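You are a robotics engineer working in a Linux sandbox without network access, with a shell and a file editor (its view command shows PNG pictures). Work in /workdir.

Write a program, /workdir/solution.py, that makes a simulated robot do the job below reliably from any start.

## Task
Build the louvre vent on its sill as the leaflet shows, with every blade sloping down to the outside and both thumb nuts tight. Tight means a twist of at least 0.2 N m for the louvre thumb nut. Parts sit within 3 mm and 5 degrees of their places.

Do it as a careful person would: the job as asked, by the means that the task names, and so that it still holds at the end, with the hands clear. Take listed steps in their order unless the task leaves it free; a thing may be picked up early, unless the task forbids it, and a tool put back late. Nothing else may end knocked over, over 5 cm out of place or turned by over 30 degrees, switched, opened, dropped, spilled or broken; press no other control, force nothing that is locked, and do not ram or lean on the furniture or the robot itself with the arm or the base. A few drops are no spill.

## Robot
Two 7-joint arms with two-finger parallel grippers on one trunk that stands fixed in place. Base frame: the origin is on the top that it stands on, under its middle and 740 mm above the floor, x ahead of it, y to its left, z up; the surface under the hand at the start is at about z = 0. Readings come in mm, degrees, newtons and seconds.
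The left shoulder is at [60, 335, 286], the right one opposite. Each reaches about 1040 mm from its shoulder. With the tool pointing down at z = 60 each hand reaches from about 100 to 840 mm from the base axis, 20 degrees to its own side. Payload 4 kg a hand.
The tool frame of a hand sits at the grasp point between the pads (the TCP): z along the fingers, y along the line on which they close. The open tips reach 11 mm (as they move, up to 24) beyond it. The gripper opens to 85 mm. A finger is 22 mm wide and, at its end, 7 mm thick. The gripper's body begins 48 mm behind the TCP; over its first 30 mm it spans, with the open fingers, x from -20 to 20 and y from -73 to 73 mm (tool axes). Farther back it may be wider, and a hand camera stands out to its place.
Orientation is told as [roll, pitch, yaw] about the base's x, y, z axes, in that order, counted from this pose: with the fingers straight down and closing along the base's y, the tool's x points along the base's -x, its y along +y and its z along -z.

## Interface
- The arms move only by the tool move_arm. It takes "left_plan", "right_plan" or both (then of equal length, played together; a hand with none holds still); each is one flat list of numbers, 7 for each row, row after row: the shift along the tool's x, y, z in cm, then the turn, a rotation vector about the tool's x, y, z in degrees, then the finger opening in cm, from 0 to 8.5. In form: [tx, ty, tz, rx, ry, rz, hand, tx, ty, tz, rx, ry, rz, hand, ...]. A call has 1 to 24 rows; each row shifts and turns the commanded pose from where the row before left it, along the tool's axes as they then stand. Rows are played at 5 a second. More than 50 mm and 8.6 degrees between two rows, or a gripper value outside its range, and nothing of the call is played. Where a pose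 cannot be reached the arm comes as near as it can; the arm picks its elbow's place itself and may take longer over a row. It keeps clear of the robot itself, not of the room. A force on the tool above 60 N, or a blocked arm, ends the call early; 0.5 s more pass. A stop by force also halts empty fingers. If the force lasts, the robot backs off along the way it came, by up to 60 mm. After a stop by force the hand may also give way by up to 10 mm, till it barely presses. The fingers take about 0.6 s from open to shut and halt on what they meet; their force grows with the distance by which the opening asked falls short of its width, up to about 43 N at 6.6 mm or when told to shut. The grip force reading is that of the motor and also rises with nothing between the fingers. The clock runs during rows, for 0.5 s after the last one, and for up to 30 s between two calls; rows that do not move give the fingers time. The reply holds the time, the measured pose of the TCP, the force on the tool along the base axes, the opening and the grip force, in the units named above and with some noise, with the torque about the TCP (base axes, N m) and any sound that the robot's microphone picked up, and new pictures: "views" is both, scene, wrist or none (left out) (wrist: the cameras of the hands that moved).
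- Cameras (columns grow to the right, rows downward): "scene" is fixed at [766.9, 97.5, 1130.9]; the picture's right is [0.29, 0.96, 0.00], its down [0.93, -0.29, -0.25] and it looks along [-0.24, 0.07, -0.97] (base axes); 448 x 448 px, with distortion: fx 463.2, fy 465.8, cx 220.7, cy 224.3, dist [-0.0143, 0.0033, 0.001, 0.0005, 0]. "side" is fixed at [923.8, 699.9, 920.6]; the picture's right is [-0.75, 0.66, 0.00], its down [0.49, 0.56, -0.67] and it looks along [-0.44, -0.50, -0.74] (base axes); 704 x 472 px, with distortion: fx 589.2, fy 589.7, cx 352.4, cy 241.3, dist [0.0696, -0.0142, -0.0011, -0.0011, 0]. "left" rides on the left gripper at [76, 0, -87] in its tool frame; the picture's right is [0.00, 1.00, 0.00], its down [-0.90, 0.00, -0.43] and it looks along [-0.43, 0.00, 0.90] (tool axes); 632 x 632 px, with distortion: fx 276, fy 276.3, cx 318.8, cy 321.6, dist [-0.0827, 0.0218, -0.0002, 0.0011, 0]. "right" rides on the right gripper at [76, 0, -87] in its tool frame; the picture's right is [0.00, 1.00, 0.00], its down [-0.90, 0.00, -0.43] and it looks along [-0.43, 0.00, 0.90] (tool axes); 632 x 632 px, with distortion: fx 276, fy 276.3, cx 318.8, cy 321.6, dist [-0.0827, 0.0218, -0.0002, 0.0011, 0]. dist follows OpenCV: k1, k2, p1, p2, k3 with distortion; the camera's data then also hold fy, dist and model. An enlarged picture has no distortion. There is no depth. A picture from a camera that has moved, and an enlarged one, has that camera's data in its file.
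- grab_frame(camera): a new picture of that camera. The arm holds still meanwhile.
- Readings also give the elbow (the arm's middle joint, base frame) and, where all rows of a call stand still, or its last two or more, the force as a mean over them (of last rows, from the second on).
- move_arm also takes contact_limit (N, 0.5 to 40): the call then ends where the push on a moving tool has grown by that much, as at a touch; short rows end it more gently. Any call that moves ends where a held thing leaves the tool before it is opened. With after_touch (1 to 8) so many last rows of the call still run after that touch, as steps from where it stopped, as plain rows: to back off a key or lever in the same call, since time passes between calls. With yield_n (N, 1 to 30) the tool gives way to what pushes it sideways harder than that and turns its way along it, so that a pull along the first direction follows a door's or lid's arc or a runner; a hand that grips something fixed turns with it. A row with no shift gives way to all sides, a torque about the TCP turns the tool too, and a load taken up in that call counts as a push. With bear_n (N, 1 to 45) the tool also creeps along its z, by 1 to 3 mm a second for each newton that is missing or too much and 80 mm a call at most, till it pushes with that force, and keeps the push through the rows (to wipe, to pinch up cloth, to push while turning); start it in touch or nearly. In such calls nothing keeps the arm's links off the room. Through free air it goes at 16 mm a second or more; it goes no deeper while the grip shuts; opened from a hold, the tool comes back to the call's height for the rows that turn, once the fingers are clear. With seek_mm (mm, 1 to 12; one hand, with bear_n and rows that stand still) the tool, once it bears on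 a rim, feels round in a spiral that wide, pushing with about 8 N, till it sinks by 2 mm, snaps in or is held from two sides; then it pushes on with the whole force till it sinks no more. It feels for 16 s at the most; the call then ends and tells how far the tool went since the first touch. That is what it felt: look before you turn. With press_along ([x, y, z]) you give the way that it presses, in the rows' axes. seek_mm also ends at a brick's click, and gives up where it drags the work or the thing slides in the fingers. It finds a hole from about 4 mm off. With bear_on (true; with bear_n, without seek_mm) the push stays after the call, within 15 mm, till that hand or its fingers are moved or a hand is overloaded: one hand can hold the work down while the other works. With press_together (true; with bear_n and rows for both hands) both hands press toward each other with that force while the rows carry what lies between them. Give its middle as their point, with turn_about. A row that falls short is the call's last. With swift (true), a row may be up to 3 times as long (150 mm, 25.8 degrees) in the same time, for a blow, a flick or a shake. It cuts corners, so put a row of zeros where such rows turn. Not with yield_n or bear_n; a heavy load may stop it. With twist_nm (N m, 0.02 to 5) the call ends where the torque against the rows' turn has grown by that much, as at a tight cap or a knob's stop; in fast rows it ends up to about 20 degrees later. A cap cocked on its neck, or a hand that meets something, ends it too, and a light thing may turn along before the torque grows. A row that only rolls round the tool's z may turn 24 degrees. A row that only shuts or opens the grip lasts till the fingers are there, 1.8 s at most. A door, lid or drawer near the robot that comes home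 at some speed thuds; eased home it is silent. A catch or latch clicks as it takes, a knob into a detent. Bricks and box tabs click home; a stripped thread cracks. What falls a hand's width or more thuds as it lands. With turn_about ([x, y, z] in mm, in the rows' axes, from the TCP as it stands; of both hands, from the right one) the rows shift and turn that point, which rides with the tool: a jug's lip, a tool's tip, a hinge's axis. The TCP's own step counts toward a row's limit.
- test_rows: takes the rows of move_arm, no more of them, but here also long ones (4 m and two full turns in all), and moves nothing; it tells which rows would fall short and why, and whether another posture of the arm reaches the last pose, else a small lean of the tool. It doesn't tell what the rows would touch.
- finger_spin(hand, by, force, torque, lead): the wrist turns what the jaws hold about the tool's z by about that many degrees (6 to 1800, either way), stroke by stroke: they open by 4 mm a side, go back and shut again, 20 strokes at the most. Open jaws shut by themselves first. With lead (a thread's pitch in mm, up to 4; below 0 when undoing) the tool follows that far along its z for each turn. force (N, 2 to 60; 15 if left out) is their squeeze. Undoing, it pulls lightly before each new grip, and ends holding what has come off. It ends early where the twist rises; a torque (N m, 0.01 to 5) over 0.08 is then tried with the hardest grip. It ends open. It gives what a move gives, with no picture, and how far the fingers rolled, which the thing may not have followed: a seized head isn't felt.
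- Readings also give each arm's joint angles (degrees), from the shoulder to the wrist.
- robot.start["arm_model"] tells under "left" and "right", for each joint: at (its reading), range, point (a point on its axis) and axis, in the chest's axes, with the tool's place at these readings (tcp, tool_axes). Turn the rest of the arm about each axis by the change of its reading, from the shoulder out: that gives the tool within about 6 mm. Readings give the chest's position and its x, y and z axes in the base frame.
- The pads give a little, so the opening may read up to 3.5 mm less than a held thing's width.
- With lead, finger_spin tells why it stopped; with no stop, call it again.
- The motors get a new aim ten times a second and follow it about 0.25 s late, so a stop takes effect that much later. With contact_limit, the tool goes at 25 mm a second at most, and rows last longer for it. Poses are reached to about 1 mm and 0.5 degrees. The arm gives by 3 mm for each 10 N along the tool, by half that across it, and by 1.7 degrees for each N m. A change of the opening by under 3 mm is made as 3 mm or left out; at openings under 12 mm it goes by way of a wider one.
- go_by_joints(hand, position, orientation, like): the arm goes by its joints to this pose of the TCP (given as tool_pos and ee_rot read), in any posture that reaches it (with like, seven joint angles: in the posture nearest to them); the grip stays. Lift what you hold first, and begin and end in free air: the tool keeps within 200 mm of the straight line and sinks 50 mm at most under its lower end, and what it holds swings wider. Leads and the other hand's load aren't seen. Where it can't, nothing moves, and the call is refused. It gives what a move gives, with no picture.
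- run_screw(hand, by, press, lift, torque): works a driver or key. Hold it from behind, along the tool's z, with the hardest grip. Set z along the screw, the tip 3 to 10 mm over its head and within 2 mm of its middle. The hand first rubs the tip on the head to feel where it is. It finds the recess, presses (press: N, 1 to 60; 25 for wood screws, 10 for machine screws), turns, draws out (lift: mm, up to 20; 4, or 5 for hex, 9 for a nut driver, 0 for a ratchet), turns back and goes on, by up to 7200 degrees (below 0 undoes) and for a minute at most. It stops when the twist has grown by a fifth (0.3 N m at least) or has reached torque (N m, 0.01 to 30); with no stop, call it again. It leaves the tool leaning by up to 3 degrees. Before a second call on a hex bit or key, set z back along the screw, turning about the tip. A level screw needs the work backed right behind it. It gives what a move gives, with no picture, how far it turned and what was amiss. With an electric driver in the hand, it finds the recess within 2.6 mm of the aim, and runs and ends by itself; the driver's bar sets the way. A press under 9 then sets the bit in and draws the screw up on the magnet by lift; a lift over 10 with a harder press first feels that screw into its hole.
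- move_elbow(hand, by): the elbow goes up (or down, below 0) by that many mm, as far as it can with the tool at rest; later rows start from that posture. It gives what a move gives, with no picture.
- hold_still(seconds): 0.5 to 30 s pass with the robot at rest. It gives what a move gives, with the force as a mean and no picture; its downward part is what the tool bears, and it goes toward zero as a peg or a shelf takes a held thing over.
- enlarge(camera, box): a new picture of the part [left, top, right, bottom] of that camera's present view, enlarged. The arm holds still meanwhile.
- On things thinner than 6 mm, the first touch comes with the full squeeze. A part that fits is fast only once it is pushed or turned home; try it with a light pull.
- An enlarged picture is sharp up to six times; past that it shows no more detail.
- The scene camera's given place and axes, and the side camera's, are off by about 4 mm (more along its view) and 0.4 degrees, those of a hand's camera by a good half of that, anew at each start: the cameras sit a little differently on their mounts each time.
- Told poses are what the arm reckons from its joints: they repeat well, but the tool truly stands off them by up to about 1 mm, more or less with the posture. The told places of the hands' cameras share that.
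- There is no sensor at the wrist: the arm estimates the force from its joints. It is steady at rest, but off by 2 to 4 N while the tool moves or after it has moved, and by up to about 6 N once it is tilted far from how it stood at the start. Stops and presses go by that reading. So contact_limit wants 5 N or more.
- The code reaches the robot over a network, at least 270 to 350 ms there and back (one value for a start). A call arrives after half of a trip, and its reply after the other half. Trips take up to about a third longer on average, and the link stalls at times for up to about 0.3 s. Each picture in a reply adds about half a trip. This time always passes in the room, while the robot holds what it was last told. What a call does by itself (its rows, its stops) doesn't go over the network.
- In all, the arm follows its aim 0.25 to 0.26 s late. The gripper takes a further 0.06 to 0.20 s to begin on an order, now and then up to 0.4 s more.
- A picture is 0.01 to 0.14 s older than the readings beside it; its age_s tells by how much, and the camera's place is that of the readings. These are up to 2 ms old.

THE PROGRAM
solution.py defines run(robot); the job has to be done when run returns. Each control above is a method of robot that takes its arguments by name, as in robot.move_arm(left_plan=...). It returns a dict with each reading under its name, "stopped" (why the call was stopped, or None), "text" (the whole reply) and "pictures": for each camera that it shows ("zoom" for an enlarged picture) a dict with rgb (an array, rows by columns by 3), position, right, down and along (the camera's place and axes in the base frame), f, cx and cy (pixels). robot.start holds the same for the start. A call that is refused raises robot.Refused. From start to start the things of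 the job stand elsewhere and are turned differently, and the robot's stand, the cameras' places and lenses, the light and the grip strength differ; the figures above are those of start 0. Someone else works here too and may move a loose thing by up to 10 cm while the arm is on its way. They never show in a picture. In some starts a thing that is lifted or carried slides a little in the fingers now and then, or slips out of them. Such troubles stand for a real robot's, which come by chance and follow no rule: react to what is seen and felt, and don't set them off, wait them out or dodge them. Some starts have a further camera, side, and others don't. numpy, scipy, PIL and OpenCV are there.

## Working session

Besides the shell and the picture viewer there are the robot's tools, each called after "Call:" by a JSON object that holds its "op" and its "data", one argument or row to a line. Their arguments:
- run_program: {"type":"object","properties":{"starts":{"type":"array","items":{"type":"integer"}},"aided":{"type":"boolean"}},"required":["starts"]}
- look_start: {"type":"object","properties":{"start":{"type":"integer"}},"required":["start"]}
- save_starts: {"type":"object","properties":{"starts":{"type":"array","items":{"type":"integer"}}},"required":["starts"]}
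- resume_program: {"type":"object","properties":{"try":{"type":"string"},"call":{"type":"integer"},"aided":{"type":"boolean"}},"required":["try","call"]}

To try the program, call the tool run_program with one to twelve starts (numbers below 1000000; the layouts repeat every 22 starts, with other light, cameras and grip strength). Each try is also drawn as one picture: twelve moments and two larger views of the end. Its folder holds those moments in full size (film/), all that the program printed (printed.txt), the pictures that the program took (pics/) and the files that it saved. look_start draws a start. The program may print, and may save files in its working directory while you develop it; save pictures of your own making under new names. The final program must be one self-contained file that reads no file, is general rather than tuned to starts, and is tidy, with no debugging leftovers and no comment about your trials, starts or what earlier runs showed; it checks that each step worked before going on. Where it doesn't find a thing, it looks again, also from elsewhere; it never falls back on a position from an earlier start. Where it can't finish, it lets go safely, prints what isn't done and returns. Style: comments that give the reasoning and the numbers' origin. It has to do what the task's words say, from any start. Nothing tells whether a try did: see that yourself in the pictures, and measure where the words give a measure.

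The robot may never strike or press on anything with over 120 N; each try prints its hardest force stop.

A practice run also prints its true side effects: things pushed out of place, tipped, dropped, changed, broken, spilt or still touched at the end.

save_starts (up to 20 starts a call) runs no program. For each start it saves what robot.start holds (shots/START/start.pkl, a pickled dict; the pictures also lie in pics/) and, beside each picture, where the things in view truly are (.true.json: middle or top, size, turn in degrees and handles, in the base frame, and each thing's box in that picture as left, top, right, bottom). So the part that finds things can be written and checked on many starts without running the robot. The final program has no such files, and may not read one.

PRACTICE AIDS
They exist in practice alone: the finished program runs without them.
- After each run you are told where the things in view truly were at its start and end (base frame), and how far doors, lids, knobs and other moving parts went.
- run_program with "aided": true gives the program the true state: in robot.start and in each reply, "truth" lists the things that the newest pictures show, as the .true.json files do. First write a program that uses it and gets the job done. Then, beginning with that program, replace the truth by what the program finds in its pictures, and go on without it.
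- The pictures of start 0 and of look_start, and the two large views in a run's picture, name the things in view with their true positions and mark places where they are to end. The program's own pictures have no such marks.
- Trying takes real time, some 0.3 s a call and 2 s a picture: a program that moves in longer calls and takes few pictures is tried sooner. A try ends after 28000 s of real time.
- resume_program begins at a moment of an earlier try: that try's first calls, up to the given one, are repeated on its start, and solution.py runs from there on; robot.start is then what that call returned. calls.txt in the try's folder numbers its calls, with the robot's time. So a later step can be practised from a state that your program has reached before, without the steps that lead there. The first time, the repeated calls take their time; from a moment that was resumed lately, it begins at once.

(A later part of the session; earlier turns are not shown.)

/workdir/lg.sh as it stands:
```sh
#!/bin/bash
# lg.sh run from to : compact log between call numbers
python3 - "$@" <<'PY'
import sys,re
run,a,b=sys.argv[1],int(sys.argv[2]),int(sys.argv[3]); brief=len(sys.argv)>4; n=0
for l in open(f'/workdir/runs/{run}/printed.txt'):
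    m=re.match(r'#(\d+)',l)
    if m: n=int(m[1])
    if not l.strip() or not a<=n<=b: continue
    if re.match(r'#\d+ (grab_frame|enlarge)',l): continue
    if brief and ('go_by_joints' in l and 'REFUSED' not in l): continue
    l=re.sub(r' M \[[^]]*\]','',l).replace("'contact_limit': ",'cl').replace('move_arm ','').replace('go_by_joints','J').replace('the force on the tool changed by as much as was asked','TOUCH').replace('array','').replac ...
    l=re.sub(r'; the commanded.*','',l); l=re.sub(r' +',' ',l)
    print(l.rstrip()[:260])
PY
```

```bash
cd /workdir && ls && wc -l src/*.py && ./lg.sh 032_start887 720 790
```

```text
build.sh
data.py
e1.py
e2.py
exp2.py
exp3.py
f_bl.txt
f_ch.txt
f_he.txt
f_ho.txt
f_nu.txt
fin.py
fixed.pkl
kin0.py
kin1.py
lg.sh
lib0.py
mk.py
mon.sh
mont.py
o1.txt
o2.txt
pics
pv.py
runs
shots
sol.py
solution.py
src
src_bak_0345
src_bak_0730
src_bak_0905
src_bak_1230
src_bak_2230
start0
sub.py
t1.py
t10.py
t11.py
t12.py
t13.py
t14.py
t15.py
t16.py
t17.py
t18.py
t19.py
t2.py
t20.py
t21.py
t22.py
t23.py
t24.py
t25.py
t26.py
t27.py
t28.py
t29.py
t3.py
t30.py
t31.py
t32.py
t33.py
t4.py
t40.py
t41.py
t42.py
t43.py
t44.py
t5.py
t6.py
t7.py
t8.py
t9.py
tri.py
v
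   161 src/a_base.py
   219 src/b_shapes.py
   576 src/c_vision.py
   359 src/d_arm.py
   219 src/e_plan.py
   278 src/f_job.py
   547 src/g_build.py
   141 src/z_dev.py
  2500 total
#720 2585s J left {'dq': 10} [116.6,654.9,380.0] [-0.3,0.2,-180.0] F [3.2,0.3,0.5] gap 42.4 0.0
#721 2588s J right {'dq': 3} [325.0,-424.1,376.5] [1.8,3.6,-157.5] F [-0.7,-1.1,-0.3] gap 61.2 0.0
#722 2592s J right {'dq': 1} [235.2,-174.7,363.2] [0.3,8.0,-135.3] F [1.0,-0.4,-0.7] gap 61.2 0.0
#724 2595s J right {'dq': 5} [417.2,-330.8,363.8] [0.1,7.7,-179.8] F [-0.6,0.7,-0.6] gap 61.2 0.1
#726 2598s J right {'dq': 1} [515.2,-124.2,362.5] [0.0,7.7,-134.8] F [-2.0,0.1,-0.9] gap 61.2 0.0
#728 2603s J right {'dq': 1} [275.1,-385.1,363.3] [-0.3,7.9,135.0] F [-0.1,1.0,0.0] gap 61.2 0.0
#730 2606s J right {'dq': 1} [155.2,-244.9,363.5] [0.2,8.0,-134.7] F [1.3,0.3,0.9] gap 61.2 0.1
#732 2610s J right {'dq': 0} [597.1,-330.0,362.8] [0.0,7.8,179.9] F [-0.9,1.3,-0.4] gap 61.2 0.1
 hunt nut [(0.31,[971.0,-636.0,8.0]),(0.28,[719.0,633.0,8.0]),(0.39,[716.0,632.0,14.0]),(0.24,[964.0,-634.0,14.0]),(0.3,[977.0,-645.0,8.0]),(0.26,[720.0,636.0,8.0])]
#734 2620s J right {'dq': 10} [116.9,-655.2,379.3] [0.0,0.0,-179.9] F [0.2,0.3,-0.8] gap 61.2 0.0
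#735 2624s J left {'dq': 2} [650.7,582.6,271.5] [-14.1,-16.1,91.2] F [2.9,1.8,-1.2] gap 42.4 0.0
#737 2631s J left {'dq': 1} [639.9,581.8,265.6] [-2.9,20.1,-158.3] F [1.8,1.2,-0.6] gap 42.4 0.1
#738 2638s J left {'dq': 0} [632.6,587.2,267.2] [19.7,-12.0,-45.8] F [1.6,0.2,0.1] gap 42.4 0.1
#740 2643s J left {'dq': 0} [671.3,587.1,276.6] [0.1,8.0,-135.2] F [3.2,0.5,0.7] gap 42.4 0.0
#742 2651s J left {'dq': 1} [648.6,631.8,275.7] [0.0,-19.7,-0.3] F [1.9,0.3,-0.3] gap 42.4 0.1
 identify nut [0.19,0.43,0.19,0.13] 0.51 [716. 632. 13.6] [ 0. -0. -1.] [ 0.75 -0.66 0. ]
=== fitted 16 at call 743
 PLAN ('nut',-1,0) nut False left 0.54 lean 30.0 30.0 [716. 632. 13.6]
#744 2687s J left {'dq': 0} [680.0,631.6,316.3] [26.0,1.0,-111.5] F [1.5,-1.2,0.0] gap 42.4 0.1
#745 2694s J left {'dq': 2} [710.0,637.0,266.2] [-11.1,33.8,132.6] F [1.5,1.0,-0.9] gap 42.4 0.0
 locate nut 0.32 0.78 [ 0. -0.75 -0.32 0.66 0. -0. ]
#747 2703s left {cl14} [707.6,637.5,86.9] [-0.4,29.7,137.7] F [1.4,-1.2,1.6] gap 42.4 0.1
 locate nut 0.52 0.49 [-0. -0.49 0.14 -0.03 -0. 0. ]
setback: the nut is not where it was
=== fitted 16 at call 748
#749 2712s left {cl14} [710.1,636.4,266.4] [-10.7,33.5,132.7] F [2.5,-1.5,-2.5] gap 42.4 0.1
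#750 2712s left {cl14} [710.2,636.3,266.0] [-10.7,33.5,132.6] F [2.5,-1.4,-2.5] gap 42.4 0.0
#751 2715s J left {'dq': 1} [676.5,598.6,306.9] [-16.1,8.5,112.2] F [3.2,-0.2,-1.7] gap 42.4 0.1
#752 2717s J left {'dq': 0} [650.9,581.9,288.0] [-14.2,-16.3,90.8] F [2.6,0.9,-0.2] gap 42.4 0.0
#754 2724s J left {'dq': 1} [640.0,582.0,282.9] [-2.8,20.3,-158.3] F [0.9,0.3,-0.2] gap 42.4 0.0
#755 2730s J left {'dq': 1} [630.9,586.7,283.6] [19.9,-12.2,-45.8] F [2.6,0.0,-0.2] gap 42.4 0.1
#757 2737s J left {'dq': 2} [607.9,695.9,270.2] [27.1,0.1,-132.9] F [1.6,-1.5,-0.7] gap 42.4 0.0
#759 2740s J left {'dq': 0} [652.0,631.1,293.8] [0.1,8.1,-179.9] F [1.7,-0.5,-0.3] gap 42.4 0.1
 hunt nut [(0.39,[718.0,630.0,8.0]),(0.19,[858.0,832.0,8.0]),(0.43,[716.0,632.0,14.0]),(0.2,[800.0,782.0,14.0]),(0.33,[719.0,631.0,8.0]),(0.18,[947.0,742.0,8.0]),(0.36,[716.0,631.0,12.0]),(0.36,[716.0,631.0,12.0])]
#761 2750s J left {'dq': 1} [651.5,582.1,271.5] [-14.3,-16.5,91.0] F [2.2,0.8,-0.4] gap 42.4 0.1
#763 2757s J left {'dq': 0} [640.7,581.9,264.9] [-3.0,20.1,-158.4] F [2.5,0.7,-0.6] gap 42.4 0.0
#764 2764s J left {'dq': 0} [632.0,586.7,266.6] [19.7,-11.9,-45.7] F [2.2,0.8,0.5] gap 42.4 0.0
#766 2769s J left {'dq': 0} [671.6,586.6,277.0] [0.0,8.1,-135.1] F [1.9,0.7,-0.8] gap 42.4 0.0
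#768 2777s J left {'dq': 0} [648.2,631.4,276.0] [-0.2,-20.0,0.0] F [2.4,-1.4,-0.4] gap 42.4 0.0
 identify nut [0.19,0.42,0.19,0.14,0.13] 0.57 [716.2 631.58 13.6 ] [ 0. -0. -1.] [ 0.75 -0.66 0. ]
=== fitted 16 at call 769
 PLAN ('nut',-1,0) nut False left 0.54 lean 30.0 30.0 [716.2 631.58 13.6 ]
#770 2813s J left {'dq': 1} [679.4,631.3,316.7] [26.3,1.4,-111.3] F [2.9,-2.1,-2.6] gap 42.4 0.1
#771 2820s J left {'dq': 2} [710.9,636.4,265.9] [-10.7,33.7,133.1] F [2.8,-0.6,0.9] gap 42.4 0.1
 locate nut 0.32 0.88 [ 0. -0.2 -0.94 0.67 0. -0. ]
#773 2829s left {cl14} [708.5,638.1,86.5] [-0.1,29.8,137.4] F [2.0,-1.3,1.1] gap 42.4 0.1
 locate nut 0.53 0.53 [0. 0.6 0.03 2.26 0. 0. ]
#775 2832s left {cl14} [708.9,636.6,32.1] [-0.1,29.8,135.3] F [2.3,0.2,2.2] gap 42.4 0.0
#776 2834s left {} [708.8,636.7,32.2] [-0.1,29.8,135.4] F [2.3,0.1,2.1] gap 26.8 28.8
#777 2844s left {cl14} [708.4,636.5,266.4] [-11.6,33.0,129.3] F [0.5,-1.2,-1.3] gap 26.8 28.8
#778 2847s J left {'dq': 0} [500.0,327.0,264.1] [0.1,30.1,90.1] F [1.3,-1.5,-0.5] gap 26.4 28.8
 held nut 5 0.92 [-1.42 1.17 2.02 -0.08 -0.8 -0.19]
#781 2857s left {cl14} [499.2,327.6,59.8] [0.0,30.6,90.1] F [1.0,-0.5,0.7] gap 26.4 29.0
#782 2862s left {cl8} [499.7,327.1,33.2] [-0.6,31.0,89.2] F [2.2,-1.5,0.6] gap 26.4 28.8
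 at seat [ 1.7 0.64 0.2 0.37 -0.2 0.35]
#783 2863s left {} [499.6,327.0,33.3] [-0.6,31.0,89.2] F [1.6,-2.0,1.5] gap 42.4 0.0
#784 2865s left {cl14} [499.8,326.6,63.9] [-1.2,30.9,88.5] F [2.0,-1.5,-1.5] gap 42.4 0.1
#785 2874s left {cl14} [499.3,327.1,259.7] [-1.2,30.9,88.4] F [2.0,-1.4,-0.7] gap 42.4 0.1
=== fitted 16 at call 785
 PLAN ('nut',-1,0) nut False left 0.64 lean 45.0 45.0 [500. 320. 13.6]
#786 2878s J left {'dq': 1} [440.1,319.7,313.5] [19.6,-5.1,87.7] F [3.3,-0.5,-0.3] gap 42.4 0.1
#787 2881s J left {'dq': 1} [499.9,302.2,260.6] [0.1,-44.8,90.0] F [1.8,2.2,-0.5] gap 42.4 0.1
 locate nut 0.58 0.77 [ 0. 0.53 2.23 -2.06 0. -0. ]
#789 2890s left {cl14} [500.4,300.4,84.0] [0.2,-45.0,92.0] F [2.6,0.0,0.0] gap 42.4 0.1
 locate nut 0.62 0.75 [ 0. -0.65 -1.2 -1.91 0. -0. ]
```

```bash
cd /workdir && cat fin.py && cat mk.py
```

```text
# builds the final solution.py: the sources without the development file and its hooks
import glob,re
s=''.join(open(f).read() for f in sorted(glob.glob('/workdir/src/*.py')) if 'z_dev' not in f)
s=''.join(l for l in s.splitlines(True) if not re.match(r'\s*(note|debug)\(',l) and not l.rstrip().endswith('# DEV')).rstrip()+'\n'
assert not re.search(r'\b(note|debug)\(',s)
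compile(s,'solution.py','exec')
import sys
open(sys.argv[1] if len(sys.argv)>1 else '/workdir/solution.py','w').write(s); print(len(s.splitlines()),'lines')
# usage: mk.py [LAST] [state.pkl]  -> solution.py (development build)
import sys,glob,base64,pickle
s=''.join(open(f).read() for f in sorted(glob.glob('/workdir/src/*.py')))
open('/workdir/sol.py','w').write(s)
import os
s=s.replace('DROPS = 0','DROPS = '+os.environ.get('DROPS','0'))
if len(sys.argv)>1: s=s.replace('LAST = 99',f'LAST = {sys.argv[1]}')
if len(sys.argv)>2:
    b=open(sys.argv[2],'rb').read(); print('resume at call',pickle.loads(b)['n'])
    s=s.replace('STATE = None',f'STATE = {base64.b64encode(b)!r}')
open('/workdir/solution.py','w').write(s)
```

```bash
cd /workdir && python3 fin.py /workdir/final_preview.py && sed -n 1,400p final_preview.py
```

```text
2335 lines
"""Builds the louvre vent as its leaflet shows.

Order: four times a pair of holders and a blade, then the two jamb channels, the head and the
two thumb nuts.  Every part is found by fitting its edges to hand-camera pictures, looked at
again just before it is gripped, measured in the fingers, set down by touch and checked by eye.

Lengths are mm, angles degrees, forces N.  Poses are 4 x 4 matrices in the robot's base frame.
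The sill's own frame: x runs from the black holders' post to the grey holders' post, y points
to the inside (away from the OUTSIDE label), z is up and starts on the table.
"""
import collections
import contextlib
import copy
import functools
import heapq
import itertools
import re

import cv2
import numpy as np
from scipy import ndimage
from scipy.spatial import ConvexHull
from scipy.spatial.transform import Rotation

cv2.setNumThreads(1)    # the pictures are small: more threads only wait for each other

X, Y, Z = np.eye(3)
DOWN = np.diag([-1.0, 1.0, -1.0])   # the tool's axes when its orientation reads [0, 0, 0]


class Trouble(Exception):
    """A step did not work; the text says what was seen or felt."""


class Refusal(Trouble):
    """The robot would not take a call."""


class Slipped(Trouble):
    """What a hand held has left its fingers."""


# ------------------------------------------------------------------------------------ geometry

def unit(v):
    v = np.asarray(v, float)
    return v / np.linalg.norm(v, axis=-1, keepdims=True)


def pose(position=(0, 0, 0), axes=None):
    T = np.eye(4)
    T[:3, 3] = position
    if axes is not None:
        T[:3, :3] = axes
    return T


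def shift(x=0.0, y=0.0, z=0.0):
    return pose((x, y, z))


def turn(axis, degrees):
    return pose(axes=Rotation.from_rotvec(np.asarray(axis) * degrees, degrees=True).as_matrix())


def twist(six):
    """The small motion with this shift and rotation vector."""
    return pose(six[:3], Rotation.from_rotvec(six[3:], degrees=True).as_matrix())


def inverse(T):
    return pose(-T[:3, :3].T @ T[:3, 3], T[:3, :3].T)


def carry(T, points):
    return np.asarray(points) @ T[:3, :3].T + T[:3, 3]


def apart(A, B):
    """Shift and rotation vector that lead from pose A to pose B, in A's axes."""
    D = inverse(A) @ B
    return np.r_[D[:3, 3], Rotation.from_matrix(D[:3, :3]).as_rotvec(degrees=True)]


def between(A, B, share):
    return A @ twist(apart(A, B) * share)


def distance(A, B):
    return float(np.linalg.norm(A[:3, 3] - B[:3, 3]))


def angle(A, B):
    return float(np.linalg.norm(apart(A, B)[3:]))


def ramp(value, low, high):
    return np.clip((value - low) / (high - low), 0, 1)


def box(x, y, z, T=np.eye(4)):
    """A box between these limits as 15 numbers: middle, half sizes, axes."""
    limits = np.sort(np.array([x, y, z], float), axis=1)
    return np.r_[carry(T, limits.mean(1)), (limits[:, 1] - limits[:, 0]) / 2, T[:3, :3].ravel()]


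def column(x, y, radius, z):
    """An upright eight-sided column as four boxes."""
    return np.array([box((-radius, radius), (-0.42 * radius, 0.42 * radius), z, shift(x, y) @ turn(Z, a))
                     for a in range(0, 180, 45)])


def move_boxes(T, boxes):
    """Boxes (k, 15) carried by one pose, or by n poses to give (n, k, 15)."""
    R, t = T[..., None, :3, :3], T[..., None, :3, 3]
    middle = (R @ boxes[:, :3, None])[..., 0] + t
    axes = R @ boxes[:, 6:].reshape(-1, 3, 3)
    return np.concatenate([middle, np.broadcast_to(boxes[:, 3:6], middle.shape),
                           axes.reshape(middle.shape[:-1] + (9,))], -1)


def box_corners(b):
    signs = np.array(list(itertools.product((-1, 1), repeat=3)))
    return (signs * b[3:6]) @ b[6:].reshape(3, 3).T + b[:3]


def box_planes(b):
    normals = np.r_[b[6:].reshape(3, 3).T, -b[6:].reshape(3, 3).T]
    return np.c_[normals, -normals @ b[:3] - np.tile(b[3:6], 2)]


def point_gaps(points, boxes):
    """Distances (n, k) from points to boxes."""
    local = np.einsum('nki,kij->nkj', points[:, None] - boxes[:, :3], boxes[:, 6:].reshape(-1, 3, 3))
    return np.linalg.norm(np.maximum(np.abs(local) - boxes[:, 3:6], 0), axis=-1)


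def box_gaps(a, b):
    """Gaps between boxes, pair by pair: the widest along the 15 axes that can separate them."""
    Ra, Rb = a[:, 6:].reshape(-1, 3, 3).swapaxes(1, 2), b[:, 6:].reshape(-1, 3, 3).swapaxes(1, 2)
    crossed = np.cross(Ra[:, :, None], Rb[:, None]).reshape(-1, 9, 3)
    size = np.linalg.norm(crossed, axis=-1, keepdims=True)
    axes = np.concatenate([Ra, Rb, crossed / np.maximum(size, 1e-3)], 1)
    gap = np.abs(axes @ (b[:, :3] - a[:, :3])[..., None])
    gap -= np.abs(axes @ Ra.swapaxes(1, 2)) @ a[:, 3:6, None] + np.abs(axes @ Rb.swapaxes(1, 2)) @ b[:, 3:6, None]
    gap[:, 6:][size < 1e-3] = -np.inf
    return gap[..., 0].max(1)


def blocked(points, eye, solids):
    """Which points have one of these convex solids (arrays of planes) between them and the eye."""
    hidden = np.zeros(len(points), bool)
    for planes in solids:
        height = points @ planes[:, :3].T + planes[:, 3] + 0.1
        slope = (eye - points) @ planes[:, :3].T
        share = -height / np.where(np.abs(slope) < 1e-9, 1e-9, slope)
        enter = np.where(slope < 0, share, 0).max(1).clip(0)
        hidden |= enter < np.where(slope >= 0, share, 1).min(1).clip(None, 1)
    return hidden


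# --------------------------------------------------------------------------------------- parts
# All sizes were triangulated from enlarged hand-camera pictures of the parts.

SILL_TOP = 20.0
POST_X = 112.5          # the posts stand this far either side of the sill's middle
POST_TOP = 179.5
STUD_TOP = 198.0
PITCH = 40.0            # a holder's height
FRAME_TOP = SILL_TOP + 4 * PITCH
HEAD_FOOT = FRAME_TOP - 7   # the head's skirt reaches down over the channels
NUT_FOOT = HEAD_FOOT + 12
THREAD_START = 192.0    # a nut drops this far over its stud before the thread takes
RACK_FLOOR = 8.0        # the blades' lower edges in their rack
SLOTS = (-52.5, -17.5, 17.5, 52.5)


def prism(axis, low, high, outline):
    """Corners of a convex outline, given in the other two axes, drawn out along an axis."""
    return np.array([np.insert(np.array(p, float), axis, end) for end in (low, high) for p in outline])


def block(x, y, z):
    return box_corners(box(x, y, z))


def circle(radius, x=0.0, y=0.0, sides=16):
    a = np.arange(sides) * 2 * np.pi / sides
    return np.c_[x + radius * np.cos(a), y + radius * np.sin(a)]


def drawn(outline, z, up=1):
    """A closed line on a level face: the rim of a hole, say."""
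    return np.c_[outline, np.full(len(outline), z)], up * Z


class Shape:
    """A part as convex solids, with the edges that a camera can see on it.

    points, tangents: samples of the edges; faces: the normals of the two faces at each;
    inside: points well within the outline from any side; boxes: what the planner keeps clear of;
    skin: points spread evenly over its convex hull, with their normals; lumps: the solids' corners;
    stripes: for a thing that is told by its stripes, points on them and points between them.
    """

    def __init__(self, colour, solids, rims, boxes, spacing, stripes=None):
        self.colour, self.stripes = colour, stripes
        self.boxes = np.array(boxes)
        self.corners = np.concatenate(solids)
        self.middle = (self.corners.min(0) + self.corners.max(0)) / 2
        self.radius = np.linalg.norm(self.corners - self.middle, axis=1).max()
        hulls = [ConvexHull(s) for s in solids]
        self.solids = [np.unique(h.equations.round(6), axis=0) for h in hulls]
        edges = []
        for k, hull in enumerate(hulls):
            for i, j in zip(*np.nonzero(hull.neighbors > np.arange(len(hull.neighbors))[:, None])):
                normals = hull.equations[[i, hull.neighbors[i, j]], :3]
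                if normals[0] @ normals[1] < 0.999:
                    edges.append((*hull.points[np.delete(hull.simplices[i], j)], normals, k))
        for line, normal in rims:
            edges += [(a, b, np.array([normal, normal]), -1) for a, b in zip(line, np.roll(line, 1, 0))]
        samples = []
        for a, b, normals, owner in edges:
            n = max(1, round(np.linalg.norm(b - a) / spacing))
            for p in a + (b - a) * (np.arange(n)[:, None] + 0.5) / n:
                # Where two solids meet there is a seam, not an edge.
                if owner < 0 or not any(k != owner and (s[:, :3] @ p + s[:, 3]).max() < 0.05
                                        for k, s in enumerate(self.solids)):
                    samples.append((p, unit(b - a), normals, owner < 0, np.linalg.norm(b - a) / n))
        self.points, self.tangents, self.faces, self.rim, self.length = map(np.array, zip(*samples))
        self.sharp = self.rim | ((self.faces[:, 0] * self.faces[:, 1]).sum(1) < 0.76)
        random = np.random.default_rng(0)
        cloud = random.uniform(self.corners.min(0), self.corners.max(0), (4000, 3))
        within = np.any([(cloud @ s[:, :3].T + s[:, 3]).max(1) < 0 for s in self.solids], 0)
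        self.inside = stripes[0] if stripes else cloud[within][:48]
        self.lumps = solids
        hull = ConvexHull(self.corners)
        facets = hull.points[hull.simplices]
        areas = np.linalg.norm(np.cross(facets[:, 1] - facets[:, 0], facets[:, 2] - facets[:, 0]), axis=1)
        chosen = np.searchsorted(np.cumsum(areas) / areas.sum(), (np.arange(64) + 0.5) / 64)
        self.skin = (random.dirichlet((1, 1, 1), 64)[:, None] @ facets[chosen])[:, 0], hull.equations[chosen, :3]

    def edges_seen(self, T, eye, others=()):
        """Indices of the edge samples that show from the eye, and which of them are outline."""
        local = carry(inverse(T), eye)
        facing = (self.faces * unit(local - self.points)[:, None]).sum(-1) > 0.02
        outline = facing[:, 0] != facing[:, 1]
        index = np.nonzero(outline | (self.sharp & facing[:, 0]))[0]
        index = index[~blocked(self.points[index], local, self.solids)]
        index = index[~blocked(carry(T, self.points[index]), eye, others)]
        return index, outline[index]


def holder_shape(side, colour):
    """Origin: the foot of the bore.  The ledge faces -side * x and falls toward -y at 45 degrees."""
    ledge = (-21 * side, -10 * side)
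    solids = [prism(1, -20, 20, [(x * side, z) for x, z in ((-10, 0), (10, 0), (10, 40), (-8, 40), (-10, 37))]),
              prism(0, *ledge, [(-14, 0), (20, 0), (20, 34), (16, 34), (-14, 4)]),
              prism(0, *ledge, [(-20, 0), (-14, 0), (-14, 4), (-20, 10)])]
    bore = [(-4.3, -9.3), (4.3, -9.3), (4.3, 9.3), (-4.3, 9.3)]
    return Shape(colour, solids, [drawn(bore, 40), drawn(bore, 0, -1)],
                 [box((-10, 10), (-20, 20), (0, 40)), box(ledge, (-20, 20), (0, 34))], 2.5)


def sill_shape():
    end = POST_X + 28
    solids = [prism(0, -end, end, [(28, 0), (28, SILL_TOP), (-25, SILL_TOP), (-34, 14), (-34, 0)])]
    boxes, rims = [box((-end - 16, end + 16), (-50, 44), (0, 12)), box((-end, end), (-34, 28), (0, SILL_TOP))], []
    for s in (-1, 1):
        x = s * POST_X
        solids.append(prism(0, x - 4, x + 4, [(-9, SILL_TOP), (9, SILL_TOP), (9, POST_TOP - 4), (6.5, POST_TOP),
                                              (-6.5, POST_TOP), (-9, POST_TOP - 4)]))
        solids.append(np.r_[prism(2, POST_TOP, STUD_TOP - 1, circle(3, x)), drawn(circle(2, x), STUD_TOP)[0]])
        boxes += [box((x - 4, x + 4), (-9, 9), (0, POST_TOP)), box((x - 3, x + 3), (-3, 3), (0, STUD_TOP))]
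        # The wooden stops at the corners, each with a hexagon screw.
        for y, t in ((28.2, 1), (-34.2, -1)):
            solids.append(block((s * (end - 22), s * (end + 0.2)), (y, y + 16 * t), (0, 10)))
            solids.append(block((s * (end + 0.2), s * (end + 16.2)), (y - 10 * t, y + 16 * t), (0, 10)))
            rims.append(drawn(circle(2.7, s * (end + 8.2), y + 8 * t, 6), 12))
    return Shape('green', solids, rims, boxes, 4.0)


def channel_shape():
    """Origin: the middle of its foot.  It is open toward +x; the flanges' ends are chamfered."""
    solids = [block((-16, -14), (-22.5, 22.5), (0, 160))]
    solids += [prism(2, 0, 160, [(x, s * y) for x, y in ((-14, 20.5), (13, 20.5), (16, 22), (16, 22.5), (-14, 22.5))])
               for s in (-1, 1)]
    return Shape('green', solids, [], [box((-16, 16), (-22.5, 22.5), (0, 160))], 4.0)


# The leaflet is an A3 board that leans back by 30 degrees; its origin is the middle of its foot.
LEAN_BACK = turn(X, -30)
# Its dark patches (left, right, bottom, top, how dark): title, the two large views, the 12 steps.
PRINT = [(-197, -7, 274, 293, 0.8), (-18, 58, 20, 78, 0.8), (86, 195, 33, 57, 1.0), (82, 163, 84, 92, 0.5)] + [
    (80 * (k % 5) + a, 80 * (k % 5) + b, c - 87.5 * (k // 5), d - 87.5 * (k // 5), share) for k in range(12)
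    for a, b, c, d, share in ((-192, -130, 193, 222, 0.55), (-190, -132, 222, 238, 0.25),
                              (-200, -192, 253, 270, 0.7), (-165, -123, 253, 270, 0.4))]
SHAPES = {
    'grey holder': holder_shape(1, 'grey'),
    'black holder': holder_shape(-1, 'black'),
    'sill': sill_shape(),
    'channel': channel_shape(),
    'blade': Shape('cream', [block((-101, 101), (-2.25, 2.25), (0, 45))], [],
                   [box((-101, 101), (-2, 2), (0, 45))], 3.0),
    'rack': Shape('cream', [block((-101, 101), (y - 2, y + 2), (RACK_FLOOR, RACK_FLOOR + 45)) for y in SLOTS], [],
                  [box((-80, 80), (-75, 75), (0, 25))], 5.0,
                  [np.array(list(itertools.product(range(-88, 89, 16), ys, [RACK_FLOOR + 45]))) for ys in (SLOTS, (-35, 0, 35))]),
    'head': Shape('green', [block((-128.5, 128.5), (-26, 26), (0, 12))],
                  [drawn(circle(3.8, s * POST_X, 0, 12), 12) for s in (-1, 1)],
                  [box((-128.5, 128.5), (-26, 26), (0, 12))], 4.0),
    'nut': Shape('brass', [np.r_[prism(2, 4.7, 15.2, circle(13.6, sides=24)), drawn(circle(12.9, sides=24), 16)[0]],
                           prism(2, 0, 4.7, circle(8))],
                 [drawn(circle(3.4, sides=12), 16), drawn(circle(3.4, sides=12), 1, -1), drawn(circle(4.3, sides=12), 0, -1)],
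                 [box((-13, 13), (-13, 13), (0, 16))], 3.0),
    'leaflet': Shape('cream', [carry(LEAN_BACK, block((-210, 210), (0, 2), (1, 302)))], [],
                     [box((-212, 212), (-2, 6), (0, 304), LEAN_BACK), box((-212, 212), (80, 190), (0, 130))], 12.0),
}


def resting(kind):
    """The poses in which a part can lie on the table, its middle over the origin; upright first."""
    shape = SHAPES[kind]
    downs = {'holder': (-Z, X, -X, Y, -Y, Z), 'nut': (-Z, X, Z), 'channel': (-Z, X, -X, Y), 'blade': (-Y,)}
    poses = [pose(axes=Rotation.align_vectors([-Z], [down])[0].as_matrix()) @ pose(-shape.middle)
             for down in downs.get(kind.split()[-1], (-Z,))]
    return [shift(z=-carry(T, shape.corners)[:, 2].min()) @ T for T in poses]


def twins(kind, T):
    """The poses that look just like this one, but call for other grasps."""
    turns = {'blade': (X, (0, 180)), 'channel': (X, (0, 180)), 'nut': (Z, range(0, 180, 30))}
    axis, angles = turns.get(kind, (Z, (0,)))
    return [T @ pose(SHAPES[kind].middle) @ turn(axis, a) @ pose(-SHAPES[kind].middle) for a in angles]


def misfit(shape, A, B):
    """How far a corner of the shape in one pose is at the most from the nearest in another pose."""
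    return np.linalg.norm(carry(A, shape.corners)[:, None] - carry(B, shape.corners), axis=-1).min(1).max()


def quarter_turns(kind, T):
    """0 for a part that stands upright, 1 on its side, 2 on its head.  A blade is used as it lies."""
    return 0 if kind == 'blade' else min(round(np.arccos(U[2, 2].clip(-1, 1)) * 2 / np.pi) for U in twins(kind, T))


def spins_freely(kind, T):
    return kind == 'nut' and T[2, 2] ** 2 > 0.9


class Thing:
    """Something on the table.  Its pose is where it was last seen or put."""

    def __init__(self, kind, where):
        self.kind, self.shape, self.pose = kind, SHAPES[kind], where
        self.faint = False      # it was once taken for gone while it was there
        self.searches = 0       # how often it has been looked for in vain

    def middle(self):
        return carry(self.pose, self.shape.middle)

    def boxes(self):
        return move_boxes(self.pose, self.shape.boxes)

    def solids(self):
        # The rack is known by the blades in it, but these are things of their own.
        return [] if self.kind == 'rack' else [planes @ inverse(self.pose) for planes in self.shape.solids]


def joined(things):
    """One shape, in the base frame, with the edges and solids of all these things."""
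    whole = copy.copy(things[0].shape)
    whole.points = np.concatenate([carry(t.pose, t.shape.points) for t in things])
    for name in ('tangents', 'faces'):
        setattr(whole, name, np.concatenate([getattr(t.shape, name) @ t.pose[:3, :3].T for t in things]))
    for name in ('rim', 'sharp', 'length'):
        setattr(whole, name, np.concatenate([getattr(t.shape, name) for t in things]))
    whole.solids = [planes for t in things for planes in t.solids()]
    return whole


# -------------------------------------------------------------------------------------- vision

BINS = 8    # edge directions told apart in the search
VIEW = 1.4 * np.float32([(-1, -1), (1, -1), (1, 1), (-1, 1)])   # 54 degrees to each side: just more than a camera sees
CAMERA_SLACK = (2.0, 2.0, 3.0, 0.3, 0.3, 0.3)   # how far a hand's camera may sit off its told pose


class Picture:
    """One picture with its camera.  Work is done on the logarithm of the colours, so that an
    edge or a hue counts the same in shade as in light."""

    def __init__(self, data, wood=None, fix=np.eye(4)):
        self.told = pose(data['position'], Rotation.from_matrix(
            np.array([data['right'], data['down'], data['along']]).T).as_matrix())
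        self.focal = np.array([data['f'], data.get('fy', data['f'])])
        self.centre = np.array([data['cx'], data['cy']])
        self.dist = data.get('dist')
        self.rgb = np.asarray(data['rgb'], np.uint8)
        self.size = np.array(self.rgb.shape[1::-1])
        self.free = np.ones(self.rgb.shape[:2], np.uint8)   # 0 where the robot is in the way
```

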